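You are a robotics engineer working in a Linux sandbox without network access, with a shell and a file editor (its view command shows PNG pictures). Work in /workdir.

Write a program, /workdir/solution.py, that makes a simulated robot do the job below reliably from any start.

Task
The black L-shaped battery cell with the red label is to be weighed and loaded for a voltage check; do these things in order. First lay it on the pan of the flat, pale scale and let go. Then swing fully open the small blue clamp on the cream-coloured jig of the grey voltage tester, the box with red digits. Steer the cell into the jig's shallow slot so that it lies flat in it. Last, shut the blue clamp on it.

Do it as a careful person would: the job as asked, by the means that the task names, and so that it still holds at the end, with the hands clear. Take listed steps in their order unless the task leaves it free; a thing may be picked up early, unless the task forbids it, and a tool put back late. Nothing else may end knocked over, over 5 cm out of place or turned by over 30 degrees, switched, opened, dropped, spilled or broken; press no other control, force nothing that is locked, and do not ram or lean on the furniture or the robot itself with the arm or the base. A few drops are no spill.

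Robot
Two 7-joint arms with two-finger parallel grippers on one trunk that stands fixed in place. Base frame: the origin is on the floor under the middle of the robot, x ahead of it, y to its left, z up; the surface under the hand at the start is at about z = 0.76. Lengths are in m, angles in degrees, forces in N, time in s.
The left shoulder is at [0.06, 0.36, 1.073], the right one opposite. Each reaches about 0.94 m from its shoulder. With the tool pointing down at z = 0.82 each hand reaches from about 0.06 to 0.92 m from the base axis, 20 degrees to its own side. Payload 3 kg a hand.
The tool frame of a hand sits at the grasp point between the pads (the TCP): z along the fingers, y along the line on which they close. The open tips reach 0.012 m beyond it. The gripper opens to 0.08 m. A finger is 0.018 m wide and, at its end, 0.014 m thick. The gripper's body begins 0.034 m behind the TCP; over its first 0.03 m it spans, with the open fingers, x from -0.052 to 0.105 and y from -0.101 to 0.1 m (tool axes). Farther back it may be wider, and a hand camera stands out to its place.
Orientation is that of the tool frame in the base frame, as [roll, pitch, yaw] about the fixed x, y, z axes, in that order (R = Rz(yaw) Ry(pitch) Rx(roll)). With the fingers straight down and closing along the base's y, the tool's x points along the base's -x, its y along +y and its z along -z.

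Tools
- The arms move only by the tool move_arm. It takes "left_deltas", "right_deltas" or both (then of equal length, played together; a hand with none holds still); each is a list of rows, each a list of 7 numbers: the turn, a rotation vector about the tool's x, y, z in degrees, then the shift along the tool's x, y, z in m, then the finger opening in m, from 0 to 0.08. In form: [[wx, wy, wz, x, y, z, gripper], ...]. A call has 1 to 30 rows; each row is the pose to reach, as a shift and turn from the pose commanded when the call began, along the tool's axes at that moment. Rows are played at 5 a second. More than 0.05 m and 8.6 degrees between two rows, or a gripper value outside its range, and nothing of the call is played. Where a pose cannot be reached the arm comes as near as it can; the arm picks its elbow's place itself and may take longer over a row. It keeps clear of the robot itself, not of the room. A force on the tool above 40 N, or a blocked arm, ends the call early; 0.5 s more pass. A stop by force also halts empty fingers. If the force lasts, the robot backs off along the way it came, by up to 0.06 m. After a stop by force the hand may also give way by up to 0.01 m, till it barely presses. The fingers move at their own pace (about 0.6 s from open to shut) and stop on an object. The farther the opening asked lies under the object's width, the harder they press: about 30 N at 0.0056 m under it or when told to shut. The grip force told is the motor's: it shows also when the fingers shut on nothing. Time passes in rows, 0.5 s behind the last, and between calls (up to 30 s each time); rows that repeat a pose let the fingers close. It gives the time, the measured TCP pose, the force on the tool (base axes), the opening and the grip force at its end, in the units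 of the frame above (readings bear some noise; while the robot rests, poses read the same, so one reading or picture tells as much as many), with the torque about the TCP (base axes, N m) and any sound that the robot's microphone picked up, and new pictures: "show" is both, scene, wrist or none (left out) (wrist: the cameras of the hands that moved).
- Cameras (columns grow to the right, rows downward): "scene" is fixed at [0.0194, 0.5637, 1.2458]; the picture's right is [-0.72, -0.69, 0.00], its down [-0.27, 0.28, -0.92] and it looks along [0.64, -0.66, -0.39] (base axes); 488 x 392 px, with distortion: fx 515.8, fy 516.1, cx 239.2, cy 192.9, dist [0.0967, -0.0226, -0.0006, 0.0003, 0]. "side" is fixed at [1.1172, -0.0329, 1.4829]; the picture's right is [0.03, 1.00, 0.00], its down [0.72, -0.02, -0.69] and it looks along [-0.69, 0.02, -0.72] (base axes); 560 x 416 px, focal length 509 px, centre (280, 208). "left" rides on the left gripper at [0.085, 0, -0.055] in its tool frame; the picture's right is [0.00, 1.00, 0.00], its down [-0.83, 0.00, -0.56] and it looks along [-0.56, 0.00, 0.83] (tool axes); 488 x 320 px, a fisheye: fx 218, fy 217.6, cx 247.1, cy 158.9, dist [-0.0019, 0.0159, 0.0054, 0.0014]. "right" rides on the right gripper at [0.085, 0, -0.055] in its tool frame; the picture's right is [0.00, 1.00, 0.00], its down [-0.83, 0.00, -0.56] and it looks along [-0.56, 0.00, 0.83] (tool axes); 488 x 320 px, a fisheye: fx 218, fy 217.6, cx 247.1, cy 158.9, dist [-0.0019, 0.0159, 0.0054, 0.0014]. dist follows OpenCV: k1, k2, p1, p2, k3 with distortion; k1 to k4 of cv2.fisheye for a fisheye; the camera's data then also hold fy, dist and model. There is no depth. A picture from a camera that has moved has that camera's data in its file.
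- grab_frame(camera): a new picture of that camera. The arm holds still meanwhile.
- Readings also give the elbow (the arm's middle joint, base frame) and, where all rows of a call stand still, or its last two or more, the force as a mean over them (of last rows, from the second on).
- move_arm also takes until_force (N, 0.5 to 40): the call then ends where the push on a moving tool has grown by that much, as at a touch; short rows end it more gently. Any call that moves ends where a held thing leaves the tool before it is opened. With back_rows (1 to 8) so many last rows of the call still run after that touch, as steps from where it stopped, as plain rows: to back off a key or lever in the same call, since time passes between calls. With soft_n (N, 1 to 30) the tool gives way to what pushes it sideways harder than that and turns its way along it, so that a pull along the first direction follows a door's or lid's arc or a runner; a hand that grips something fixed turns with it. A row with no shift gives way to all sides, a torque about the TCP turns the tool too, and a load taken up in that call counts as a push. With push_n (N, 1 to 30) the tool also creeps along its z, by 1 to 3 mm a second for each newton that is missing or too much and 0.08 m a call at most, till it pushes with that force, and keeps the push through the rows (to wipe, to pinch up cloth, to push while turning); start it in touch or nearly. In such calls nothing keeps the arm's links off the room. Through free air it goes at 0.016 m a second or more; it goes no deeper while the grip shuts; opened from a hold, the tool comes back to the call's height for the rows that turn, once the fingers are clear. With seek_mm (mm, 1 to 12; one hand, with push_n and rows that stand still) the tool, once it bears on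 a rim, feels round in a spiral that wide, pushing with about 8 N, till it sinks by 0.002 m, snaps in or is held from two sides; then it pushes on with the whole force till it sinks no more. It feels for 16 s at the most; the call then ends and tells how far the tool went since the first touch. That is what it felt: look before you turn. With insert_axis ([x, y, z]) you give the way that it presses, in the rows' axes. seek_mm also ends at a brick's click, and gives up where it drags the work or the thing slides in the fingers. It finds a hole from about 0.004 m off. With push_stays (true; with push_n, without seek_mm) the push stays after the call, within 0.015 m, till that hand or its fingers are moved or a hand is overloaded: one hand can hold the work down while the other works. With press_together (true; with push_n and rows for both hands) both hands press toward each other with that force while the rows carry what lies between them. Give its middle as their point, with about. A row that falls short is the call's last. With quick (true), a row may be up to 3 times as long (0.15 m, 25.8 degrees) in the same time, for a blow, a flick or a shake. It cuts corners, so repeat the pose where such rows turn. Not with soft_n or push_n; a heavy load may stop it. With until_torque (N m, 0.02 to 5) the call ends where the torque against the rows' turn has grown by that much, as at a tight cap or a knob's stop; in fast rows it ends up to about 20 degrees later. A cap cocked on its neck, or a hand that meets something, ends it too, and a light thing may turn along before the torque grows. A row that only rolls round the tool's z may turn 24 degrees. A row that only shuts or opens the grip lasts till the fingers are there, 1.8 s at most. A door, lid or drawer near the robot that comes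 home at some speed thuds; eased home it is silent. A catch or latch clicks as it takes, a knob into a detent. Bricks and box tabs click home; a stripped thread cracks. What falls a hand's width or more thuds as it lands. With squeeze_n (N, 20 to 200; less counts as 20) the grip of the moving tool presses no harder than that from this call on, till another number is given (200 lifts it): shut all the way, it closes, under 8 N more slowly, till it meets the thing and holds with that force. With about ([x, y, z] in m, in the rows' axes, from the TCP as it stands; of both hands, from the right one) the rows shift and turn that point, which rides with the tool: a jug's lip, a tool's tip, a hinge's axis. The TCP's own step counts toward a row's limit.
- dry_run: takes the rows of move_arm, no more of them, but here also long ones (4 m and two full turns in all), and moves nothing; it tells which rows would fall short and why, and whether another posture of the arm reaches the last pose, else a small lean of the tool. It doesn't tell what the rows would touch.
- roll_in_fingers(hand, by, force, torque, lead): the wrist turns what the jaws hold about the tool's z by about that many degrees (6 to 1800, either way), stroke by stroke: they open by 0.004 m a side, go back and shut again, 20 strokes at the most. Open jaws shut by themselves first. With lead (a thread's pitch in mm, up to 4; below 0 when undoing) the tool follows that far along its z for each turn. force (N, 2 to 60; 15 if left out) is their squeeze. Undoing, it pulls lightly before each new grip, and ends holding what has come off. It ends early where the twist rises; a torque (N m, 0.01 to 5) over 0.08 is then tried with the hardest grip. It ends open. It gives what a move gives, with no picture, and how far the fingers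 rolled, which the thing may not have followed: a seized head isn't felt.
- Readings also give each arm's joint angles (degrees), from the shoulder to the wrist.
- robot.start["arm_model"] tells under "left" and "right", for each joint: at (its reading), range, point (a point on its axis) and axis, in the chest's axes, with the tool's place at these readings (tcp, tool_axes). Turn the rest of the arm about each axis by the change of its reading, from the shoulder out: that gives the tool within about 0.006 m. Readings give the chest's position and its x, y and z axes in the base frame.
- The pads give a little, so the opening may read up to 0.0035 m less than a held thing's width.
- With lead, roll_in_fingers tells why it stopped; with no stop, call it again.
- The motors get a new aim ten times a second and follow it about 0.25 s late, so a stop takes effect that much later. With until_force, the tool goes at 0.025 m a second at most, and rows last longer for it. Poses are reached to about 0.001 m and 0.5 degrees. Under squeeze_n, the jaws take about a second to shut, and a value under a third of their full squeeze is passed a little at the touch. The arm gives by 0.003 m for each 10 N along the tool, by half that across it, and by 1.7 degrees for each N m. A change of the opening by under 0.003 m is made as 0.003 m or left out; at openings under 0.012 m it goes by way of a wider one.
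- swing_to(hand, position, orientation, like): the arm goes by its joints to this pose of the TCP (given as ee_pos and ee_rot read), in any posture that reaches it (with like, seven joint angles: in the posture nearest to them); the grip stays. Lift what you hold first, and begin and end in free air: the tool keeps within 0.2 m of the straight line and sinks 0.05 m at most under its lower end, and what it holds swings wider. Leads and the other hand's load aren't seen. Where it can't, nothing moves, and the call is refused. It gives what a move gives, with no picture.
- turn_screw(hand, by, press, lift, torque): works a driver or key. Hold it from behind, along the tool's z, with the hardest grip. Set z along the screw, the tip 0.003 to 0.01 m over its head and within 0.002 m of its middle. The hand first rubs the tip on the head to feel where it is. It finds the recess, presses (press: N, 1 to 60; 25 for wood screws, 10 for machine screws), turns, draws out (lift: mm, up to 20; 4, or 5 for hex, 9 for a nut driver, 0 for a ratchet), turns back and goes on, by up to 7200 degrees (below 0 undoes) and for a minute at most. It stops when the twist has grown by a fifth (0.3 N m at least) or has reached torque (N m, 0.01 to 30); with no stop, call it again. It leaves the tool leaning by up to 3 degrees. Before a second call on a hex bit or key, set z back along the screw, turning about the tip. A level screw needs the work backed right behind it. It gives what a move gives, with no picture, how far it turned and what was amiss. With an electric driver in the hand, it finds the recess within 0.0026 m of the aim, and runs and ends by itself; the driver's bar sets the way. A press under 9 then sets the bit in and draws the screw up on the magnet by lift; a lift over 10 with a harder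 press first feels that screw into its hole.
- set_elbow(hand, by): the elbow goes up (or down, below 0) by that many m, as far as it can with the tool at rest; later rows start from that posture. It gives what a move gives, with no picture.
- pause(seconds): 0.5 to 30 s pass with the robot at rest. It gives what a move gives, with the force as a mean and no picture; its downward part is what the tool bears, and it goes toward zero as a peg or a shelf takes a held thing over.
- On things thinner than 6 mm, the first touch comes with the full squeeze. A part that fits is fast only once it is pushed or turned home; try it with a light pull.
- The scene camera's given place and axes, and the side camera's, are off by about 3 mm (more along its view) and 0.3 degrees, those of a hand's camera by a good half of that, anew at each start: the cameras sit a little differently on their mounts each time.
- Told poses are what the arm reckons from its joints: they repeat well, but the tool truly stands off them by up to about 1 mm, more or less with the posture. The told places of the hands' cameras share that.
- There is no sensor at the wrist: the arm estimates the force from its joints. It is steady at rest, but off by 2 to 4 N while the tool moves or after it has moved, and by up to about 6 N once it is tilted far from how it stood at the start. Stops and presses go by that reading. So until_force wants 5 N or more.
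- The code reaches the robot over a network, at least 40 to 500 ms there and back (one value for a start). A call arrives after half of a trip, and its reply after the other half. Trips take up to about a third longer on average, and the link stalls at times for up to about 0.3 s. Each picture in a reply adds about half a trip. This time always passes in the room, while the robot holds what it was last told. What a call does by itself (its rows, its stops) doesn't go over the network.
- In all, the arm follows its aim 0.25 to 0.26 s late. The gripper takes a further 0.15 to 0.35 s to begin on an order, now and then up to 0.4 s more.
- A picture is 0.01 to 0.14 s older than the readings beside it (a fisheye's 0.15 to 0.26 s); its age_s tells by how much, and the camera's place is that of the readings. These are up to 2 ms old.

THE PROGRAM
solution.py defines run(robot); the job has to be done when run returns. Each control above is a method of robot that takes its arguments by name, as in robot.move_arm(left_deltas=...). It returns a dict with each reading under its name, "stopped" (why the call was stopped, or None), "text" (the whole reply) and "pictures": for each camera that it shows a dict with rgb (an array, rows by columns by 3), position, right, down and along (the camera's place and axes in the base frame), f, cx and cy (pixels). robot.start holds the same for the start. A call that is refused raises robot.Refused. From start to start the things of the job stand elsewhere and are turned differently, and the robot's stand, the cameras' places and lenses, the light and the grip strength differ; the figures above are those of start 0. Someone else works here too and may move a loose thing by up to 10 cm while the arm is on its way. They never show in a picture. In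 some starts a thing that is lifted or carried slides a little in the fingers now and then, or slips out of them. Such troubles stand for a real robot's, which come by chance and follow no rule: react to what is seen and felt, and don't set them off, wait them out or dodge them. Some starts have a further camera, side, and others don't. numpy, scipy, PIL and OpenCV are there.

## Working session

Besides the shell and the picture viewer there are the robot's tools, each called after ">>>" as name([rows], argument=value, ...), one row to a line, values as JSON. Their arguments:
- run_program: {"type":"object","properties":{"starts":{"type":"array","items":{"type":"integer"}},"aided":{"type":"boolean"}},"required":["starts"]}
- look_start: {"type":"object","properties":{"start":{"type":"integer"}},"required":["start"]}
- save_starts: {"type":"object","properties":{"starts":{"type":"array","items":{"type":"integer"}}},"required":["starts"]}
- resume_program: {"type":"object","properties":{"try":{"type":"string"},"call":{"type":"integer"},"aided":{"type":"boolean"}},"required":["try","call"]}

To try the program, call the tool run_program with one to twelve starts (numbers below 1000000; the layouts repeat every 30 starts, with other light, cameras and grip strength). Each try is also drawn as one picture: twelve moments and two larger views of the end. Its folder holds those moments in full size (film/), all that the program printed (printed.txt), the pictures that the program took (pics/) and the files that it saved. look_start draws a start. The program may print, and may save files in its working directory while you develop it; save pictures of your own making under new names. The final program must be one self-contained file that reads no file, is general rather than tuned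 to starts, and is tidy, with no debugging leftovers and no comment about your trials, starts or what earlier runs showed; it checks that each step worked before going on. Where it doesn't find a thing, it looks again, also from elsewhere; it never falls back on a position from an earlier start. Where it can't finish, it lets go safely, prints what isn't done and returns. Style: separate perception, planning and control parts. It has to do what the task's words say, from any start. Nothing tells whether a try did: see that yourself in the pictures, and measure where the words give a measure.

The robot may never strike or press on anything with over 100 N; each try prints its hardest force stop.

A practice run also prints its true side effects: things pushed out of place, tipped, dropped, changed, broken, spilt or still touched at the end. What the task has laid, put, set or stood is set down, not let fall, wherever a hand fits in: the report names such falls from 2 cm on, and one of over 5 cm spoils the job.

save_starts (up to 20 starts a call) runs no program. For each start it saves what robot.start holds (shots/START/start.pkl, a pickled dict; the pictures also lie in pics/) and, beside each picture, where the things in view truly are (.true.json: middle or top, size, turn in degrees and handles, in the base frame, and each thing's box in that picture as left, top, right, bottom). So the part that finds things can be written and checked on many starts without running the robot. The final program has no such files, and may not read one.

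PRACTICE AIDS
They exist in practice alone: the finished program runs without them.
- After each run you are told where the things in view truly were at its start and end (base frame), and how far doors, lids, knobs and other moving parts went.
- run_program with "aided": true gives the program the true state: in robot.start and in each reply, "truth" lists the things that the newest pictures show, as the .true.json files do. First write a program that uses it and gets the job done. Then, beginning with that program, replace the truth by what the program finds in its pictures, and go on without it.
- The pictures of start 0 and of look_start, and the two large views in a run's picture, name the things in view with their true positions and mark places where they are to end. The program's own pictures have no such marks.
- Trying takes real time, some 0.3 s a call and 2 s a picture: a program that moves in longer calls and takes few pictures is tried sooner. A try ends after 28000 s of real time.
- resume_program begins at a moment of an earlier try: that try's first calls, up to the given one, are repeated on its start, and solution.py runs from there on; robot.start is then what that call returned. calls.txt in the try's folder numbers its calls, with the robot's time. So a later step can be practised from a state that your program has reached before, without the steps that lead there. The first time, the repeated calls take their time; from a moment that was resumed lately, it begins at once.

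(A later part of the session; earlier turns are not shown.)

```bash
cd /workdir; cat dev/p1.py
```

```text
"""Weigh the red-labelled battery cell, then clamp it in the voltage tester's jig.

The left hand moves the cell and the right hand works the clamp. Everything is found with
the two hand cameras. Poses are in metres and degrees; the models of the things and the
tolerances are written in millimetres.
"""
import math
from collections import namedtuple

import cv2
import numpy as np
from scipy.spatial.transform import Rotation

MM = 0.001
UP = np.array([0.0, 0.0, 1.0])


# ========================================================================================
# Geometry and models
# ========================================================================================

def turn(axes, angles):
    return Rotation.from_euler(axes, angles, degrees=True).as_matrix()


def wrap(angle):
    return (angle + 180.0) % 360.0 - 180.0


class Frame:
    """A rigid pose. Calling it maps points from its own axes into its parent's."""

    def __init__(self, p=(0, 0, 0), R=np.eye(3)):
        self.p, self.R = np.array(p, float), np.array(R, float)

    @staticmethod
    def level(p, yaw=0.0):
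        return Frame(p, turn("z", yaw))

    @staticmethod
    def mm(x, y, z, yaw=0.0):
        return Frame.level(np.array([x, y, z]) * MM, yaw)

    def __call__(self, points):
        return np.asarray(points, float) @ self.R.T + self.p

    def __matmul__(self, other):
        return Frame(self(other.p), self.R @ other.R)

    def inv(self):
        return Frame(-self.R.T @ self.p, self.R.T)

    def raised(self, height):
        return Frame(self.p + UP * height, self.R)

    def at_z(self, z):
        return self.raised(z - self.p[2])

    def levelled(self):
        return Frame.level(self.p, self.yaw)

    def nudged(self, step):
        """Shifted by step[:3] and turned by step[3:], in its own axes."""
        return self @ Frame(step[:3], Rotation.from_rotvec(step[3:], degrees=True).as_matrix())

    @property
    def yaw(self):
        return math.degrees(math.atan2(self.R[1, 0] - self.R[0, 1], self.R[0, 0] + self.R[1, 1]))

    @property
    def tilt(self):
        return math.degrees(math.acos(np.clip(self.R[2, 2], -1, 1)))

    def near(self, other, mm, degrees):
        angle = math.degrees(Rotation.from_matrix(self.R.T @ other.R).magnitude())
        return np.linalg.norm(other.p - self.p) <= mm * MM and angle <= degrees


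def rectangle(x0, x1, y0, y1):
    return np.array([(x0, y0), (x1, y0), (x1, y1), (x0, y1)], float)


def at_height(xy, z):
    xy = np.asarray(xy, float)
    return np.concatenate([xy, np.full(xy.shape[:-1] + (1,), z)], -1)


def box_corners(x0, x1, y0, y1, z0, z1):
    return np.vstack([at_height(rectangle(x0, x1, y0, y1), z) for z in (z0, z1)])


def distance_outside(outline, points):
    """Signed distance of points (..., 2) from an outline: negative inside it."""
    contour = np.asarray(outline, np.float32)
    flat = np.asarray(points, float).reshape(-1, 2)
    distances = [-cv2.pointPolygonTest(contour, tuple(point), True) for point in flat]
    return np.reshape(distances, np.shape(points)[:-1])


BENCH_Z = 0.76
WORK_AREA = np.array([0.55, 0.05])

# Cell axes: origin under the middle of its bounding box, x along the long leg, y to the tabs.
CELL_OUTLINE = np.array([(49, 28), (10.6, 28), (10.6, 5.3), (-49, 5.3), (-49, -30.3),
                         (49, -30.3)])
CELL_LABEL = rectangle(-29.7, 0.2, -21.0, -5.1)
CELL_BOXES = [(-49, 49, -30.3, 5.3, 0, 4), (10.6, 49, 5.3, 42, 0, 4)]

# Scale axes: origin in the middle of its top, x away from its display.
SCALE_OUTLINE = rectangle(-110, 110, -85, 85)
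PAN_OUTLINE = rectangle(-52, 88, -73, 73)
SCALE_HEIGHT = 18

# Jig axes: origin in the middle of the slot's floor, x toward the tester box.
JIG_OUTLINE = rectangle(-51.9, 97.7, -71, 71)
JIG_HEIGHT = 17.6
SLOT_OUTLINE = rectangle(-32, 32, -50.5, 50.5)
FENCE_HEIGHT = 4
FENCE_BOXES = [(-39, -33.5, 26, 50, 0, 2.5), (-39, -33.5, -50, -26, 0, 2.5), (-32, 32, 52, 57, 0, 2.5)]

# Clamp axes: origin on the hinge, turning about y; those of the jig when it is shut.
CLAMP_HINGE = Frame.mm(73, -31, 14)
CLAMP_PLATE = (-43, 3, -19, 19, -4, 2)
CLAMP_PAD = (-40, -23, -19, 19, -14, -4)
CLAMP_KNOB = (-44, -28, -8, 8, 15, 30)
CLAMP_OPEN = 62

# Hand axes: the tool's, turned over so that a hand that points down has z up.
TOOL_TO_HAND = np.diag([-1.0, 1.0, -1.0])
FINGERTIP = 12
HAND_FOOTPRINT = [rectangle(-20, 20, -102, 102), rectangle(-105, 55, -25, 25),
                  rectangle(-45, 45, -45, 45)]


def clamp_frame(jig, angle):
    return jig @ CLAMP_HINGE @ Frame(R=turn("y", angle))


def hand_boxes(opening):
    """What the hand's camera sees of the hand, as boxes (x0, x1, y0, y1, z0, z1)."""
    half = opening / MM / 2
    boxes = [(-19, 60, -105, 105, 33, 50)]
    for inner, outer, low, high in ((0, 14, -FINGERTIP, 4), (9, 22, 2, 12), (16, 29, 10, 34)):
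        boxes += [(-9, 9, half + inner, half + outer, low, high),
                  (-9, 9, -half - outer, -half - inner, low, high)]
    return boxes


# ========================================================================================
# Perception
# ========================================================================================

class View:
    """A picture of a hand's fisheye camera, with the pose of that hand."""

    FIELD = math.radians(60)

    def __init__(self, picture, hand, opening, mount_error=(0, 0, 0)):
        self.rgb = picture["rgb"].astype(np.float32)
        self.hand, self.opening = hand, opening
        self.blinds = [(hand, hand_boxes(opening))]
        u, _, vt = np.linalg.svd(np.array([picture[k] for k in ("right", "down", "along")]))
        self.axes = u @ vt
        self.eye = np.array(picture["position"]) + hand.R @ np.asarray(mount_error, float)
        self.focal = np.array([picture["f"], picture.get("fy", picture["f"])])
        self.centre = np.array([picture["cx"], picture["cy"]])
        self.lens = np.r_[np.array(picture["dist"], float)[3::-1], 1.0]

    def project(self, points):
        q = (points - self.eye) @ self.axes.T
        radius = np.hypot(q[..., 0], q[..., 1]) + 1e-12
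        angle = np.arctan2(radius, q[..., 2])
        stretch = angle * np.polyval(self.lens, angle ** 2) / radius
        return q[..., :2] * stretch[..., None] * self.focal + self.centre

    def colours(self, pixels):
        pixels = pixels.astype(np.float32)
        return cv2.remap(self.rgb, pixels[..., 0], pixels[..., 1], cv2.INTER_CUBIC,
                         borderMode=cv2.BORDER_REPLICATE).clip(0, 255)

    def sees(self, points, margin=1.5):
        """Which points lie in the picture and not behind the hand or what it holds."""
        pixels = self.project(points)
        seen = ((pixels > 3) & (pixels < np.array(self.rgb.shape[1::-1]) - 4)).all(-1)
        seen &= np.linalg.norm((pixels - self.centre) / self.focal, axis=-1) < self.FIELD
        for frame, boxes in self.blinds:
            eye = frame.inv()(self.eye) / MM
            rays = frame.inv()(points) / MM - eye + 1e-9
            for box in boxes:
                a = (np.array(box[0::2]) - margin - eye) / rays
                b = (np.array(box[1::2]) + margin - eye) / rays
                seen &= np.minimum(a, b).max(-1) > np.maximum(a, b).min(-1).clip(None, 1)
        return seen


def ramp(value, zero, one):
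    return np.clip((value - zero) / (one - zero), 0, 1)


def colour_classes(rgb):
    """How well each pixel agrees with each colour word, from 0 to 1."""
    r, g, b = np.moveaxis(rgb, -1, 0)
    total, brightness = r + g + b + 30, rgb.mean(-1)
    mat = ramp((np.minimum(g - r, g - b)) / total, 0.015, 0.05)
    red = ramp((r - g) / total, 0.05, 0.12) * ramp((g - b) / total, 0.10, 0.06)
    grey = (1 - mat) * ramp((rgb.max(-1) - rgb.min(-1)) / total, 0.17, 0.11)
    dark, pale = grey * ramp(brightness, 140, 105), grey * ramp(brightness, 95, 140)
    return {"mat": mat, "red": red, "dark": dark, "pale": pale, "grey": grey,
            "blue": ramp((b - r) / total, 0.14, 0.22), "not dark": 1 - dark, "not pale": 1 - pale}


class TopView:
    """A view laid out on a level grid: rows run along the base's x, columns along its y."""

    def __init__(self, view, centre, half_size, pitch):
        steps = np.arange(-half_size, half_size, pitch)
        self.points = at_height(np.stack(np.meshgrid(steps, steps, indexing="ij"), -1), 0) + centre
        self.seen = view.sees(self.points).astype(np.float32)
        self.classes = colour_classes(view.colours(view.project(self.points)))


class Pattern:
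    """A thing's colours from above, for finding it roughly at any place and turn.

    A zone is (colour, outline, inner, outer, full): the band between two distances from the
    outline, and the share of it in that colour that earns the full score.
    """

    def __init__(self, zones, pitch, yaws):
        self.pitch, self.yaws = pitch * MM, yaws
        size = math.ceil(max(np.hypot(*z[1].T).max() + max(z[3], 0) for z in zones) / pitch)
        steps = np.arange(-size, size + 1) * pitch
        grid = np.stack(np.meshgrid(steps, steps, indexing="ij"), -1)
        self.size, self.zones = size, []
        for colour, outline, inner, outer, full in zones:
            distance = distance_outside(outline, grid)
            band = ((distance > inner) & (distance < outer)).astype(np.float32)
            self.zones.append((colour, band / band.sum(), full))

    def best_match(self, view, centre, radius, in_sight):
        """The best score (0 to 1) and level pose within a square round `centre`.

        A zone loses score when less than the share `in_sight` of it can be seen.
        """
        top = TopView(view, centre, radius + self.size * self.pitch, self.pitch)
        layers = [np.dstack([top.classes[colour] * top.seen, top.seen]).astype(np.float32)
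                  for colour, _, _ in self.zones]
        best = (0.0, None)
        for yaw in self.yaws:
            spin = cv2.getRotationMatrix2D((self.size, self.size), float(yaw), 1)
            score = np.ones(top.seen.shape, np.float32)
            for layer, (_, band, full) in zip(layers, self.zones):
                sums = cv2.filter2D(layer, -1, cv2.warpAffine(band, spin, band.shape),
                                    borderType=cv2.BORDER_CONSTANT)
                score *= np.clip(sums[..., 0] / np.maximum(sums[..., 1], in_sight) / full, 0, 1)
            peak = np.unravel_index(score.argmax(), score.shape)
            if score[peak] > best[0]:
                best = (float(score[peak]), Frame.level(top.points[peak], yaw))
        return best


class Edges:
    """Points along a thing's straight edges, for fitting its exact pose.

    A segment is (start, end, out, wall, tint). The colour mix `tint` falls across the edge in
    the direction `out`. Where the wall under an edge faces the camera, its foot is what shows;
    where it doesn't, the rim may also show as a fall in blue.
    """

    def __init__(self, segments, spacing, inset):
        rows = []
        for start, end, out, wall, tint in segments:
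            length = np.linalg.norm(end - start)
            along = (end - start) / length
            for s in np.linspace(inset, length - inset, max(2, round(length / spacing))):
                rows.append(((start + along * s) * MM, along, out, wall * MM, tint))
        self.points, self.along, self.out, self.wall, self.tint = map(np.array, zip(*rows))

    @staticmethod
    def of_outline(corners, z, wall, tint, closed=True):
        """The segments of a level outline whose corners run anticlockwise."""
        corners = at_height(corners, z)
        pairs = list(zip(corners, np.roll(corners, -1, 0)))[:None if closed else -1]
        return [(a, b, np.cross(b - a, UP) / np.linalg.norm(b - a), wall, tint) for a, b in pairs]

    def search(self, view, pose, reach, gamma):
        """Each point with its normal in the picture, the edge's offset on it and its contrast."""
        facing = ((pose.inv()(view.eye) - self.points) * self.out).sum(1) > 0
        points = self.points - np.outer(self.wall * facing, UP)
        pixels = view.project(pose(points))
        along = view.project(pose(points + self.along * MM)) - pixels
        out = view.project(pose(points + self.out * MM)) - pixels
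        span = float(np.clip(reach * np.median(np.linalg.norm(along, axis=1)), 2.0, 25.0))
        along /= np.linalg.norm(along, axis=1, keepdims=True)
        normal = along[:, ::-1] * (1, -1)
        normal *= np.sign((normal * out).sum(1))[:, None]

        steps = np.arange(-math.ceil(span) - 3, math.ceil(span) + 3.1, 0.5)
        line = pixels[:, None] + normal[:, None] * steps[:, None]
        levels = np.mean([view.colours(line + along[:, None] * side) for side in (-1.2, 0, 1.2)], 0)
        rim = (self.wall > 0) & ~facing
        mean = levels.mean((1, 2), keepdims=True) + 10
        levels = mean / gamma * (levels / mean) ** gamma
        profiles = ((levels * self.tint[:, None]).sum(-1), levels[..., 2] * rim[:, None])
        fall = np.max([-np.gradient(cv2.GaussianBlur(profile, (9, 1), 1.4), 0.5, axis=1)
                       for profile in profiles], 0)
        peaks = (fall >= np.roll(fall, 1, 1)) & (fall >= np.roll(fall, -1, 1)) & (abs(steps) <= span)
        merit = peaks * np.sqrt(fall.clip(0)) * np.exp(-0.5 * (steps / span) ** 2)
        rows, best = np.arange(len(points)), merit.argmax(1).clip(1, len(steps) - 2)
        before, peak, after = (fall[rows, best + k] for k in (-1, 0, 1))
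        shift = (after - before) / np.maximum(2 * peak - before - after, 1e-6)
        return points, normal, steps[best] + 0.25 * shift.clip(-1, 1), peak * (merit.max(1) > 0)

    def fit(self, view, guess, slack, reach, sees=None):
        """The support (share of visible points that lie on an edge) and the fitted pose.

        `slack` tells how far the guess may be off (3 x mm, 3 x degrees, in its own axes), and
        `reach` how far from it the edges are first sought.
        """
        scale = np.array(slack, float) * (MM, MM, MM, 1, 1, 1)
        state, support = np.zeros(6), 0.0
        for width, gamma in [(reach * k, 0.6) for k in (1, 1, 0.6, 0.3)] + [(0.8, 2.2)] * 2:
            pose = guess.nudged(state * scale)
            points, normal, offset, contrast = self.search(view, pose, width, gamma)
            visible = (sees or view.sees)(pose(points))
            if visible.mean() < 0.25:
                return 0.0, guess
            pixels = view.project(pose(points))
            slopes = np.stack([((view.project(guess.nudged((state + d) * scale)(points)) - pixels)
                                * normal).sum(1) for d in np.eye(6) * 0.01], 1) / 0.01
            trust, change = visible * ramp(contrast, 0, 3), np.zeros(6)
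            for tolerance in np.geomspace(max(1.0, 2 * np.median(abs(offset[visible]))), 0.6, 6):
                weight = trust / (1 + ((offset - slopes @ change) / tolerance) ** 2)
                change = np.linalg.solve(slopes.T @ (slopes * weight[:, None]) + np.eye(6),
                                         slopes.T @ (weight * offset) - state)
            state += change
            support = np.mean(((abs(offset - slopes @ change) < 1.2) & (contrast > 1.2))[visible])
        return float(support), guess.nudged(state * scale)


WHITE, RED = (0.33, 0.33, 0.33), (1.0, 0.0, 0.0)
DEEP_RED, NOT_GREEN = (1.0, -0.2, -0.2), (0.5, -1.6, 0.65)
INSIDE = -math.inf

# `slack` and `reach` are those of Edges.fit; `heights` are where over the bench it may be.
Thing = namedtuple("Thing", "pattern edges slack reach heights")

CELL = Thing(
    Pattern([("red", CELL_LABEL, INSIDE, 0, 0.8),
             ("dark", CELL_OUTLINE, INSIDE, -2, 0.85),
             ("not dark", CELL_OUTLINE, 2.5, 10, 1)], 3.5, range(0, 360, 8)),
    Edges(Edges.of_outline(np.roll(CELL_OUTLINE, -1, 0), 2.9, 2.9, NOT_GREEN, closed=False)
          + Edges.of_outline(CELL_LABEL, 3.6, 0, DEEP_RED), 2.5, 2.5),
    slack=(6, 6, 0.5, 0.3, 0.3, 5), reach=5, heights=(0, SCALE_HEIGHT))
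LOOSE_CELL = CELL._replace(slack=(6, 6, 8, 5, 5, 5))

SCALE = Thing(
    Pattern([("pale", SCALE_OUTLINE, INSIDE, -4, 0.7),
             ("grey", SCALE_OUTLINE, INSIDE, -3, 1),
             ("mat", SCALE_OUTLINE, 3, 14, 0.9)], 5, range(-90, 90, 5)),
    Edges(Edges.of_outline(rectangle(-108.5, 108.5, -83.5, 83.5), 0, 0, RED), 6, 22),
    slack=(10, 10, 1, 0.3, 0.3, 5), reach=10, heights=(SCALE_HEIGHT,))

JIG = Thing(
    Pattern([("pale", JIG_OUTLINE, INSIDE, -3, 0.9),
             ("not pale", JIG_OUTLINE, 4, 18, 1),
             ("blue", rectangle(30, 105, -60, -4), INSIDE, 0, 0.08)], 5, range(0, 360, 6)),
    Edges(Edges.of_outline(np.roll(JIG_OUTLINE, 2, 0), 0, JIG_HEIGHT, RED, closed=False)
          + Edges.of_outline([(JIG_OUTLINE[2, 0], 0), *np.roll(JIG_OUTLINE, 2, 0)], 0, 0, RED,
                             closed=False), 4, 3),
    slack=(10, 10, 4, 0.5, 0.5, 5), reach=10, heights=(JIG_HEIGHT,))

MIN_SUPPORT, GOOD_SUPPORT = 0.65, 0.9


def strongest(fits):
    return max(fits, key=lambda fit: fit[0], default=(0.0, None))


def find(thing, views, centre=WORK_AREA, radius=0.45):
    """The thing's level pose from the view that shows it best, or None."""
    fits = []
    for view in views:
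        for height in thing.heights:
            middle = at_height(centre[:2], BENCH_Z + height * MM)
            score, rough = thing.pattern.best_match(view, middle, radius, 0.85)
            if score > 0.5:
                support, pose = thing.edges.fit(view, rough, thing.slack, thing.reach)
                fits.append((score * support, pose))
    merit, pose = strongest(fits)
    return pose.levelled() if merit > 0.35 else None


def fit_round(thing, view, guess):
    """The support and pose of the best of the fits begun at a guess and close round it."""
    steps = np.diag([3 * MM, 3 * MM, 0, 0, 0, 4])[[0, 1, 5]]
    return strongest(thing.edges.fit(view, guess.nudged(step), thing.slack, thing.reach)
                     for step in [np.zeros(6), *steps, *-steps])


def fit_near(thing, view, guess):
    """The support and pose of the best fit within a hand's width of a guess."""
    best = fit_round(thing, view, guess)
    if best[0] < GOOD_SUPPORT:
        score, rough = thing.pattern.best_match(view, guess.p, 0.12, 0.45)
        if score > 0.2:
            best = strongest([best, fit_round(thing, view, rough)])
    return strongest([best, fit_round(thing, view, best[1])])


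def track(thing, view, guess):
    """The exact pose of a thing that is expected at `guess` or near it, or None."""
    support, pose = fit_near(thing, view, guess)
    return pose if support > MIN_SUPPORT else None


def track_lying_cell(view, guess):
    """As `track`, for a cell that lies flat on the bench or a station, unless it clearly leans."""
    levels = [guess.levelled().at_z(BENCH_Z + height * MM) for height in CELL.heights]
    support, flat = strongest(fit_near(CELL, view, level) for level in levels)
    if support < GOOD_SUPPORT:
        between = flat.at_z(BENCH_Z + np.mean(CELL.heights) * MM)
        better, leaning = strongest(fit_near(LOOSE_CELL, view, start) for start in (guess, between))
        if better > max(support + 0.15, MIN_SUPPORT + 0.1) and leaning.tilt > 5:
            return leaning
    return flat.levelled() if support > MIN_SUPPORT else None


def measure_clamp(view, jig):
    """The clamp's angle: the one at which its drawn blue plate best covers the blue seen."""
    def paint(canvas, angle, box, value):
        pixels = view.project(clamp_frame(jig, angle)(box_corners(*box) * MM))
        hull = cv2.convexHull(np.round(pixels * 16).astype(np.int32))
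        cv2.fillConvexPoly(canvas, hull, value, cv2.LINE_AA, 4)

    angles = np.arange(-4, CLAMP_OPEN + 8)
    sweep = np.zeros(view.rgb.shape[:2], np.uint8)
    for angle in angles:
        paint(sweep, angle, CLAMP_PLATE, 255)
    region = cv2.dilate(sweep, np.ones((7, 7), np.uint8)) > 0
    blue = colour_classes(view.rgb[region])["blue"]
    scores = []
    for angle in angles:
        canvas = np.zeros_like(sweep)
        above = clamp_frame(jig, angle).inv()(view.eye)[2] > 0
        paint(canvas, angle, CLAMP_PLATE, 255)
        paint(canvas, angle, CLAMP_KNOB if above else CLAMP_PAD, 0)
        drawn = canvas[region] / 255
        scores.append(drawn @ blue / math.sqrt((drawn @ drawn) * (blue @ blue) + 1e-9))
    return float(angles[np.argmax(scores)]) if max(scores) > 0.5 else None


def measure_mount(view):
    """How far the camera sits off its told place, from the seams between pads and fingers."""
    segments = []
    for side in (-1, 1):
        apex = np.array([-9, side * (view.opening / MM / 2 + 9.4), 4.3])
        segments += [(apex, apex + way, (0, -side, 0), 0, WHITE) for way in ((0, 0, -14), (17, 0, 0))]
    support, seen = Edges(segments, 1.2, 2).fit(view, view.hand, (5, 5, 5, 0.01, 0.01, 0.01), 5,
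                                                sees=lambda points: np.ones(len(points), bool))
    return -(view.hand.inv() @ seen).p if support > 0.8 else None


def measure_mat(views, pitch):
    """A grid of points on the bench, and which of them some view shows as bare mat."""
    tops = [TopView(view, at_height(WORK_AREA, BENCH_Z), 0.6, pitch) for view in views]
    mat = np.any([top.classes["mat"] * top.seen > 0.5 for top in tops], 0).astype(np.uint8)
    for cleaning in (cv2.MORPH_CLOSE, cv2.MORPH_OPEN):
        mat = cv2.morphologyEx(mat, cleaning, np.ones((3, 3), np.uint8))
    return tops[0].points, mat > 0
```

```bash
cd /workdir; cat dev/p2.py; cat dev/dbg.py
```

```text
# ========================================================================================
# Planning
# ========================================================================================

# The hand's pose in cell axes. Only the first grip leaves the fingers room in the slot.
GRIPS = [Frame.mm(-7.5, -12.5, FINGERTIP, 0), Frame.mm(-7.5, -12.5, FINGERTIP, 180),
         Frame.mm(29.8, 18, FINGERTIP, 90), Frame.mm(29.8, 18, FINGERTIP, -90)]
SLOT_GRIP = GRIPS[0]
CELL_OPENING = 0.046

# The cell's pose in the axes of the scale and of the jig.
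ON_PAN = Frame.mm(18, 0, 0, -90)
IN_SLOT = Frame.mm(0, 0, 0, -90)

KNOB_GRIP = np.array([-36, 0, 27]) * MM
KNOB_OPENING = 0.04
CLAMP_OVERSHOOT = 4


class BenchMap:
    """Where the fingers and the hand's body find room."""

    PITCH = 4 * MM

    def __init__(self, views, cell, scale, jig):
        self.points, mat = measure_mat(views, self.PITCH)
        mat |= self.covered_by([(cell, rectangle(-49, 49, -31, 42))], 12)
        ahead = np.zeros_like(mat)
        ahead[:np.argmax(mat.sum(1) * self.PITCH > 0.2) + 2] = True
        stations = [(scale, SCALE_OUTLINE), (jig, JIG_OUTLINE)]
        docks = [(place @ SLOT_GRIP, outline) for place in (scale @ ON_PAN, jig @ IN_SLOT)
                 for outline in HAND_FOOTPRINT]
        passable = mat | ahead | self.covered_by(stations + docks, 16)
        self.clearance = self.room(passable) - self.room(~passable)
        self.openness = np.minimum(self.room(mat | ahead) - 0.14, self.room(mat) - 0.085)

    def pixels(self, points):
        return np.round((points - self.points[0, 0])[..., :2] / self.PITCH).astype(np.int32)

    def covered_by(self, shapes, margin):
        mask = np.zeros(self.points.shape[:2], np.uint8)
        for frame, outline in shapes:
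            cv2.fillPoly(mask, [self.pixels(frame(at_height(outline, 0) * MM))[:, ::-1].copy()], 1)
        return self.room(mask == 0) <= margin * MM

    def room(self, free):
        return cv2.distanceTransform(free.astype(np.uint8), cv2.DIST_L2, 5) * self.PITCH

    def hand_clearance(self, hand):
        """Millimetres from the hand's body to the nearest thing that may be tall; < 0 inside."""
        footprint = self.covered_by([(hand, outline) for outline in HAND_FOOTPRINT], 0)
        return self.clearance[footprint].min() / MM

    def open_spot(self, point):
        """The nearest place on the mat where the hand can turn all the way round."""
        spots = self.points[self.openness >= min(0, self.openness.max())]
        return spots[np.linalg.norm((spots - point)[:, :2], axis=1).argmin()]


def finger_clearance(hand, scale, jig):
    """Millimetres from the open fingers to the scale or the jig, if these stand higher."""
    half = CELL_OPENING / MM / 2
    corners = [(x, side * y, -FINGERTIP) for x in (-9, 9) for side in (-1, 1) for y in (half, half + 17)]
    tips = hand(np.array(corners) * MM)
    gaps = [distance_outside(outline, station.inv()(tips)[:, :2] / MM)[tips[:, 2] < station.p[2] - 8 * MM]
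            for station, outline in ((scale, SCALE_OUTLINE), (jig, JIG_OUTLINE))]
    return np.concatenate(gaps + [[math.inf]]).min()


def hand_at(cell, grip, height=0):
    """The hand's pose for a grip, or so many mm short of it; as upright as the cell allows."""
    tips = cell @ grip @ Frame.mm(0, 0, -FINGERTIP)
    across = tips.R[:, 1]
    ahead = np.cross(across, UP) / np.linalg.norm(np.cross(across, UP))
    upright = Frame(tips.p, np.column_stack([ahead, across, np.cross(ahead, across)]))
    return upright @ Frame.mm(0, 0, FINGERTIP + height)


def choose_grip(cell, bench, scale, jig, wrist, failures):
    """The index of the grip to use: the slot's own, unless the wrist or the room is against it."""
    def cost(index):
        hand = hand_at(cell, GRIPS[index])
        return ((index > 0) + 0.7 * failures[index] + (hand.tilt / 8) ** 2
                + max(0, abs(wrist.twist(hand)) - 100) / 100
                + max(0, abs(wrist.twist(hand)) - wrist.limit)
                + max(0, 10 - bench.hand_clearance(hand)) / 4
                + max(0, 5 - finger_clearance(hand, scale, jig)) / 2)
    return min(range(len(GRIPS)), key=cost)


def grip_suits_slot(held):
    """Whether a cell at this pose in the hand can be put into the slot."""
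    error = (held @ SLOT_GRIP).inv()
    return (abs(error.p / MM) < (6.5, 3, 2)).all() and abs(error.yaw) < 5 and error.tilt < 6


def hand_for(place, held):
    """The hand's pose that brings the held cell to a level place.

    In any grip but the slot's the hand stays upright, and the cell's lowest corner counts.
    """
    hand = place @ held.inv()
    if grip_suits_slot(held):
        return hand
    cell = hand.levelled() @ held
    lowest = cell(at_height(CELL_OUTLINE, 0) * MM)[:, 2].min()
    return Frame.level(hand.p + place.p - cell.at_z(lowest).p, hand.yaw)


def regrip_pose(spot, held, wrist):
    """How to lay the cell at a spot so that this grip and the slot's are both within reach."""
    change = wrap((held @ SLOT_GRIP).yaw)
    return Frame.level(spot, wrist.middle_yaw(spot) + change / 2 - SLOT_GRIP.yaw)


def carry_route(start, goal, bench, z):
    """Level poses of the cell: out to open mat, across while turning, and in to the goal."""
    def beside(pose):
        return Frame.level(bench.open_spot(pose.p), pose.yaw).at_z(z)
    route = [start.levelled().at_z(z)]
    if not route[0].near(goal.at_z(z), 30, 10):
        route += [beside(start), beside(goal)]
    return route + [goal.at_z(z)]


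def knob_hand(jig, angle):
    return Frame.level(clamp_frame(jig, angle)(KNOB_GRIP), jig.yaw)


def lies_on_pan(cell, scale):
    corners = (scale.inv() @ cell)(at_height(CELL_OUTLINE, 0) * MM) / MM
    return distance_outside(PAN_OUTLINE, corners[:, :2]).max() < 0 and abs(corners[:, 2]).max() < 6


def lies_in_slot(cell, jig):
    pose = jig.inv() @ cell
    corners = pose(at_height(CELL_OUTLINE, 0) * MM) / MM
    return (distance_outside(SLOT_OUTLINE, corners[:, :2]).max() < 0.6
            and abs(wrap(pose.yaw - IN_SLOT.yaw)) < 3 and abs(corners[:, 2]).max() < 4)


class Wrist:
    """The last joint's range, as a twist of the hand against its bearing from the shoulder."""

    def __init__(self, model, chest, hand):
        self.shoulder = np.array(chest) + model["point"][0]
        low, high = model["range"][-1]
        to_middle = ((low + high) / 2 - model["at"][-1]) * np.sign(model["axis"][-1][2])
        self.middle = hand.yaw - self.bearing(hand.p) + to_middle
        self.limit = (high - low) / 2 - 18

    def bearing(self, point):
        return math.degrees(math.atan2(*(point - self.shoulder)[1::-1]))

    def middle_yaw(self, point):
        return self.bearing(point) + self.middle

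    def twist(self, hand):
        return wrap(hand.yaw - self.middle_yaw(hand.p))

    def path(self, start, goal, step):
        """Poses along a straight line, turning the way that stays inside the range."""
        yaws = [self.middle_yaw(pose.p) + self.twist(pose) for pose in (start, goal)]
        leans = [Rotation.from_matrix(turn("z", -pose.yaw) @ pose.R).as_rotvec(degrees=True)
                 for pose in (start, goal)]
        turning = abs(yaws[1] - yaws[0]) + np.linalg.norm(leans[1] - leans[0])
        count = max(1, math.ceil(np.linalg.norm(goal.p - start.p) / step), math.ceil(turning / 7))
        return [Frame.level(p, yaw).nudged(np.r_[0, 0, 0, lean]) for p, yaw, lean in
                zip(*(np.linspace(*ends, count + 1)[1:] for ends in ((start.p, goal.p), yaws, leans)))]


# ---- development wrapper ----
import pickle as _pk, time as _time
np.set_printoptions(precision=1, suppress=True, linewidth=220)
_LOG = open('log.txt', 'w'); _VIEWS = []; _T = {}
def _log(*a): print(*a, file=_LOG, flush=True)
def _f(p):
    if not isinstance(p, Frame): return p
    return f"[{p.p[0]*1e3:.1f} {p.p[1]*1e3:.1f} {p.p[2]*1e3:.1f} y{p.yaw:.1f} t{p.tilt:.1f}]"
class _Rec:
    def __init__(s, r): s.r = r; s.start = r.start; s.Refused = r.Refused; s.n = 0
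    def note(s, r):
        for t in r.get('truth', []): _T[t['name']] = t
    def move_arm(s, **k):
        r = s.r.move_arm(**k); s.n += 1; s.note(r); sd = 'left' if 'left_deltas' in k else 'right'; rows = k[sd+'_deltas']
        if k.get('show'): return s.seen(r, sd)
        extra = [l for l in r['text'].split('\n') if not l.startswith(('t:', 'left_', 'right_', 'chest', 'left joints', 'right joints', 'stopped in', 'stops so'))]
        _log(f"   #{s.n} t{r['t']:.1f} {sd[0]} n{len(rows)} g{rows[0][6]}", {a: b for a, b in k.items() if 'deltas' not in a} or '', np.array(r[sd+'_ee_pos'])*1e3, np.array(r[sd+'_ee_rot']), 'F', np.array(r[sd+'_wrist_force']), 'op', r[sd+'_opening'], r[sd+'_grasp_force'], 'q', np.array(r[sd+'_joint angles']).round().astype(int), (r['stopped'] or '').replace('the force on the tool','F').replace('stopped in ','')[:44], extra or '')
        return r
    def seen(s, r, camera):
        p = r['pictures'][camera]
        H = Frame(r[camera+'_ee_pos'], turn('xyz', r[camera+'_ee_rot']) @ TOOL_TO_HAND)
        _VIEWS.append((s.n, camera, p, H.p, H.R, r[camera+'_opening'], dict(_T)))
        _log(f"   #{s.n} look {camera} v{len(_VIEWS)-1}", _f(H), *[f"TRUE {t['centre']} y{t['yaw']} t{t['tilt']}" for t in r.get('truth', []) if t['name'] == 'red-flagged battery cell'])
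        return r
_NAMES = {id(CELL): 'cell', id(SCALE): 'scale', id(JIG): 'jig', id(LOOSE_CELL): 'held'}
def _wrap(owner, name, pre=False):
    fn = owner[name] if isinstance(owner, dict) else getattr(owner, name)
    def g(*a, **k):
        if pre: _log('>', name)
        t = _time.process_time(); r = fn(*a, **k)
        _log('<', name, *[_NAMES.get(id(x)) or _f(x) for x in a if isinstance(x, (Frame, Thing, float, int))], '->', _f(r) if not isinstance(r, (View, tuple, np.ndarray)) else (r*1e3 if isinstance(r, np.ndarray) else 'view'), f'({_time.process_time()-t:.1f}s)')
        return r
    if isinstance(owner, dict): owner[name] = g
    else: setattr(owner, name, g)
for _n in ('find', 'track', 'track_lying_cell', 'measure_clamp', 'measure_mount', 'choose_grip', 'grip_suits_slot', 'lies_on_pan', 'lies_in_slot'): _wrap(globals(), _n)
for _n in ('survey', 'pick', 'give_back', 'put_aside', 'try_weighing', 'try_loading', 'line_up', 'swing_clamp', 'find_cell_again', 'withdraw'): _wrap(Job, _n, True)
_wrap(Job, 'lower')
_run = run
def run(robot):
    try: _run(_Rec(robot))
    finally: _pk.dump(_VIEWS, open('views.pkl', 'wb'))
```

```bash
cd /workdir; cat dev/p3.py
```

```text
# ========================================================================================
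# Control
# ========================================================================================

TRIES = 12
TRAVEL_Z = BENCH_Z + 0.24
CARRY_Z = BENCH_Z + (JIG_HEIGHT + FENCE_HEIGHT + 10) * MM
WIDE = 0.08

# Viewpoints (x, y, z, pitch) of the left hand, mirrored for the right, round by round.
VIEWPOINTS = [[(0.45, 0.20, 1.08, 20), (0.48, 0.20, 1.08, -3)],
              [(0.40, 0.35, 1.08, 20), (0.58, 0.32, 1.05, 0), (0.58, 0.14, 1.05, 0)]]
PARK = (0.38, 0.45, 1.08, 0)


class Failure(Exception):
    """A step that could not be done."""


class Arm:
    """One arm with its hand and camera. Moves are reckoned from the measured pose."""

    ROWS = 24

    def __init__(self, robot, side):
        self.robot, self.side = robot, side
        self.read(robot.start)
        self.grip = min(self.opening, WIDE)
        self.wrist = Wrist(robot.start["arm_model"][side], robot.start["chest position"], self.pose)
        self.mount_error = None

    def read(self, reply):
        self.pose = Frame(reply[f"{self.side}_ee_pos"],
                          turn("xyz", reply[f"{self.side}_ee_rot"]) @ TOOL_TO_HAND)
        self.opening = reply[f"{self.side}_opening"]
        self.squeeze = reply[f"{self.side}_grasp_force"]
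        self.pictures = reply.get("pictures")

    def send(self, rows, **options):
        """Play rows of turn and shift. True unless something stopped them."""
        rows = [[*map(float, row), self.grip] for row in rows]
        reply = self.robot.move_arm(**{f"{self.side}_deltas": rows}, **options)
        self.read(reply)
        return not reply["stopped"]

    def follow(self, poses, **options):
        for first in range(0, len(poses), self.ROWS):
            steps = [self.pose.inv() @ pose for pose in poses[first:first + self.ROWS]]
            rows = [np.r_[TOOL_TO_HAND @ Rotation.from_matrix(step.R).as_rotvec(degrees=True),
                          TOOL_TO_HAND @ step.p] for step in steps]
            if not self.send(rows, **options):
                return False
        return True

    def move(self, goal, step=0.04):
        """Go straight to a pose. True if the hand got there."""
        for _ in range(3):
            if not self.follow(self.wrist.path(self.pose, goal, step) + [goal]):
                return False
            if self.pose.near(goal, 1.5, 1):
                return True
        return self.pose.near(goal, 5, 3)

    def travel(self, goal):
        """Go to a pose by way of a height that clears what stands on the bench."""
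        route = [goal]
        if not self.pose.at_z(goal.p[2]).near(goal, 25, 12):
            route = [pose.at_z(max(pose.p[2], TRAVEL_Z)) for pose in (self.pose, goal)] + route
        return all(self.pose.near(pose, 1, 1) or self.move(pose) for pose in route)

    def go_to_viewpoint(self, x, y, z, pitch):
        self.grip = WIDE
        return self.travel(Frame((x, y if self.side == "left" else -y, z), turn("y", pitch)))

    def feel_toward(self, goal):
        """Creep toward a pose, slowest at the end. True if the hand touched something."""
        back = self.pose.p - goal.p
        close = Frame(goal.p + back * 10 * MM / max(np.linalg.norm(back), 10 * MM), goal.R)
        path = self.wrist.path(self.pose, close, 2.5 * MM) + self.wrist.path(close, goal, 1 * MM)
        return not self.follow(path, until_force=6)

    def set_fingers(self, opening, **options):
        self.grip = opening
        self.send([np.zeros(6)] * 5, **options)

    def look(self):
        self.send([np.zeros(6)], show="wrist")
        picture = self.pictures[self.side]
        if self.mount_error is None and self.opening > 0.07:
            self.mount_error = measure_mount(View(picture, self.pose, self.opening))
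        return View(picture, self.pose, self.opening,
                    np.zeros(3) if self.mount_error is None else self.mount_error)


class Job:
    """The steps of the job, and what is known of the things."""

    def __init__(self, robot):
        self.left, self.right = Arm(robot, "left"), Arm(robot, "right")
        self.cell = self.scale = self.jig = self.bench = None
        self.held = None                    # the cell's pose in the left hand
        self.grip_failures = [0] * len(GRIPS)

    # --- Looking ---

    def survey(self):
        """Find the cell, the scale and the jig from above, and map the room round them."""
        things = {"cell": CELL, "scale": SCALE, "jig": JIG}
        found, views = dict.fromkeys(things), []
        for viewpoints in VIEWPOINTS:
            fresh = []
            for arm in (self.right, self.left):
                for viewpoint in viewpoints:
                    arm.go_to_viewpoint(*viewpoint)
                    fresh.append(arm.look())
                if arm is self.right:
                    arm.go_to_viewpoint(*PARK)
            views += fresh
            found = {name: found[name] or find(things[name], fresh) for name in things}
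            if all(found.values()):
                self.cell, self.scale, self.jig = found.values()
                self.bench = BenchMap(views, self.cell, self.scale, self.jig)
                return
            self.left.go_to_viewpoint(*PARK)
        raise Failure("found no " + " and no ".join(name for name in things if not found[name]))

    def find_cell_again(self):
        """Look for the cell from above the hand's place, then all over the bench."""
        self.left.grip = WIDE
        self.left.move(self.left.pose.levelled().at_z(TRAVEL_Z))
        self.cell = find(CELL, [self.left.look()], self.left.pose.p, 0.25)
        if not self.cell:
            self.survey()

    def look_at_held_cell(self):
        """Measure the cell in the fingers. Gives the view, or None if the cell is gone."""
        view = self.left.look()
        cell = self.holding() and track(LOOSE_CELL, view, view.hand @ self.held)
        if not cell or np.linalg.norm(cell.p - view.hand.p) > 0.07:
            return None
        self.held = view.hand.inv() @ cell
        view.blinds.append((cell, CELL_BOXES))
        return view

    def holding(self):
        return self.held is not None and self.left.opening > 0.02 and self.left.squeeze > 5

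    # --- Moving the cell ---

    def move_cell(self, place, step=0.04):
        return self.left.move(hand_for(place, self.held), step) and self.holding()

    def approach(self, grip):
        """Bring the open fingers just over the cell. False if it isn't where it was thought."""
        self.left.grip = CELL_OPENING
        for height in (80, 26):
            if not self.left.travel(hand_at(self.cell, grip, height)):
                return False
            expected, self.cell = self.cell, track_lying_cell(self.left.look(), self.cell)
            if not self.cell or not self.cell.near(expected, 14, 9):
                return False
        return self.left.move(hand_at(self.cell, grip, 24))

    def pick(self):
        """One try at lifting the cell. True if it is in the fingers afterwards."""
        if not self.cell:
            self.find_cell_again()
        index = choose_grip(self.cell, self.bench, self.scale, self.jig, self.left.wrist,
                            self.grip_failures)
        if not self.approach(GRIPS[index]):
            return False
        self.left.feel_toward(hand_at(self.cell, GRIPS[index], -5))
        if self.left.pose.p[2] < hand_at(self.cell, GRIPS[index], 6).p[2]:
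            self.left.move(self.left.pose @ Frame.mm(0, 0, 0.3))
            self.left.set_fingers(0.0, squeeze_n=25)
            self.held = self.left.pose.inv() @ self.cell
        if not self.holding():
            self.grip_failures[index] += 1
            return self.give_back()
        if self.move_cell(self.cell.levelled().at_z(CARRY_Z), 0.015) and self.look_at_held_cell():
            return True
        return self.give_back()

    def give_back(self):
        """Set down whatever is in the fingers and rise; the cell must then be found anew."""
        if self.held is not None:
            self.left.set_fingers(0.0)
        if self.holding():
            self.left.feel_toward(self.left.pose.at_z(BENCH_Z + (FINGERTIP - 5) * MM))
        self.release()
        self.cell = None
        return False

    def release(self):
        """Open the fingers and rise to where the cell shows as a whole."""
        self.left.set_fingers(CELL_OPENING)
        self.held = None
        self.left.move(self.left.pose.raised(0.07), 0.025)

    def carry(self, goal):
        """Take the held cell to above a place. Gives the view from there, or None if it's lost."""
        for place in carry_route(self.left.pose @ self.held, goal, self.bench, CARRY_Z):
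            if not (self.left.pose.near(hand_for(place, self.held), 4, 3) or self.move_cell(place)):
                return None
        return self.look_at_held_cell()

    def lower(self, place):
        """Lower the held cell to a place. Gives the mm it stopped above it, or None if it's lost."""
        hand = hand_for(place, self.held)
        if self.left.feel_toward(hand.raised(-6 * MM)) and self.holding():
            return (self.left.pose.p[2] - hand.p[2]) / MM
        return None

    def put_aside(self):
        """Lay the held cell on open mat, turned to suit the slot's grip."""
        spot = self.bench.open_spot(self.left.pose.p)
        place = regrip_pose(spot, self.held, self.left.wrist)
        if not self.carry(place) or self.lower(place) is None:
            return self.give_back()
        self.release()
        self.cell = place

    def fetch(self):
        """Get the cell into the hand, in the grip that suits the slot."""
        for _ in range(TRIES):
            if self.held is None and not self.pick():
                continue
            if grip_suits_slot(self.held):
                self.grip_failures = [0] * len(GRIPS)
                return
            self.put_aside()
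        raise Failure("could not get hold of the cell")

    # --- Weighing ---

    def try_weighing(self):
        self.fetch()
        view = self.carry(self.scale @ ON_PAN)
        if not view:
            return self.give_back()
        scale = track(SCALE, view, self.scale)
        if not scale:
            self.put_aside()
            self.survey()
            return False
        self.scale = scale.levelled()
        place = self.scale @ ON_PAN
        if not (self.left.pose @ self.held).at_z(place.p[2]).near(place, 8, 5):
            return False
        if self.lower(place) is None:
            return self.give_back()
        self.release()
        view = self.left.look()
        self.cell, scale = track_lying_cell(view, place), track(SCALE, view, self.scale)
        return bool(self.cell and scale) and lies_on_pan(self.cell, scale)

    def weigh(self):
        if not any(self.try_weighing() for _ in range(TRIES)):
            raise Failure("the cell did not come to lie on the pan")
        self.left.move(self.left.pose.at_z(TRAVEL_Z))

    # --- The clamp ---

    def inspect_jig(self):
        """Look at the jig with the right hand. Gives the view and the clamp's angle."""
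        for offset in (Frame.mm(-10, -20, 100), Frame.mm(0, -31, 130), None, Frame.mm(-10, -20, 100)):
            if offset is None:
                self.survey()
                continue
            self.right.grip = WIDE
            self.right.travel((self.jig @ offset).levelled())
            view = self.right.look()
            jig = track(JIG, view, self.jig)
            if jig:
                self.jig = jig.levelled()
                angle = measure_clamp(view, jig)
                if angle is not None:
                    return view, angle
        raise Failure("could not make out the clamp")

    def swing_clamp(self, start, end):
        """Take the knob between the fingers and lead it along its arc."""
        knob = knob_hand(self.jig, start)
        self.right.grip = KNOB_OPENING
        if self.right.move(knob.raised(0.045)) and self.right.move(knob.raised(0.022)):
            if not self.right.feel_toward(knob):
                self.right.set_fingers(0.0, squeeze_n=20)
                if 0.012 < self.right.opening < 0.024:
                    beyond = end + math.copysign(CLAMP_OVERSHOOT, end - start)
                    self.right.follow([knob_hand(self.jig, angle)
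                                       for angle in np.linspace(start, beyond, 13)[1:]])
                self.right.set_fingers(KNOB_OPENING)
        self.right.move(self.right.pose.at_z(self.jig.p[2] + 0.11), 0.025)

    def set_clamp(self, target):
        """Swing the clamp until it is seen at an end of its travel. Gives the last view."""
        for tries_left in range(4, -1, -1):
            view, angle = self.inspect_jig()
            if abs(angle - target) <= 5:
                return view
            if tries_left:
                self.swing_clamp(np.clip(angle, 0, CLAMP_OPEN), target)
        raise Failure(f"the clamp stays at {angle:.0f} degrees")

    def open_clamp(self):
        self.set_clamp(CLAMP_OPEN)
        self.right.go_to_viewpoint(*PARK)

    def shut_clamp(self):
        view = self.set_clamp(0)
        cell = track(CELL, view, self.jig @ IN_SLOT)
        if not cell or not cell.levelled().near(self.jig @ IN_SLOT, 6, 3):
            raise Failure("the cell is not seen in the slot under the shut clamp")

    # --- Loading ---

    def line_up(self):
        """Steer the held cell over the slot, both seen in one picture. True once it is there."""
        for looks_left in range(7, -1, -1):
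            view = self.look_at_held_cell()
            jig = view and track(JIG, view, self.jig)
            if not jig:
                return False
            self.jig = jig.levelled()
            hover = (self.jig @ IN_SLOT).raised((FENCE_HEIGHT + 3) * MM)
            cell = view.hand @ self.held
            slack = 0.5 if looks_left > 2 else 0.9
            if cell.near(hover, 1.5, 1.5) and cell.levelled().at_z(hover.p[2]).near(hover, slack, slack):
                return True
            if not self.move_cell(hover, 0.01):
                return False
        return False

    def try_loading(self):
        self.fetch()
        if not self.carry(self.jig @ IN_SLOT):
            return self.give_back()
        if not self.line_up():
            if self.holding():
                self.put_aside()
                self.survey()
                return False
            return self.give_back()
        place = self.jig @ IN_SLOT
        height = self.lower(place)
        if height is None:
            return self.give_back()
        if height > FENCE_HEIGHT / 2:
            return False
        self.release()
        view = self.left.look()
        jig = track(JIG, view, self.jig)
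        view.blinds.append((jig or self.jig, FENCE_BOXES))
        self.cell = track_lying_cell(view, place)
        return bool(self.cell and jig) and lies_in_slot(self.cell, jig)

    def load(self):
        if not any(self.try_loading() for _ in range(TRIES)):
            raise Failure("the cell did not come to lie flat in the slot")
        self.left.go_to_viewpoint(*PARK)

    # --- Ending ---

    def withdraw(self):
        """Let go of everything and take both hands clear."""
        if self.holding():
            self.put_aside()
        if self.right.grip == 0.0:
            self.right.set_fingers(KNOB_OPENING)
        for arm in (self.right, self.left):
            arm.move(arm.pose.at_z(max(arm.pose.p[2], TRAVEL_Z)))
            arm.go_to_viewpoint(*PARK)


def run(robot):
    job = Job(robot)
    steps = [("find the cell, the scale and the jig", job.survey),
             ("lay the cell on the scale", job.weigh),
             ("open the clamp", job.open_clamp),
             ("lay the cell in the slot", job.load),
             ("shut the clamp on the cell", job.shut_clamp)]
    try:
        while steps:
            steps[0][1]()
            print("Done:", steps.pop(0)[0])
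    except (Failure, robot.Refused) as trouble:
        print(f"Stopped: {trouble}. Not done:", "; ".join(name for name, _ in steps))
    job.withdraw()
```

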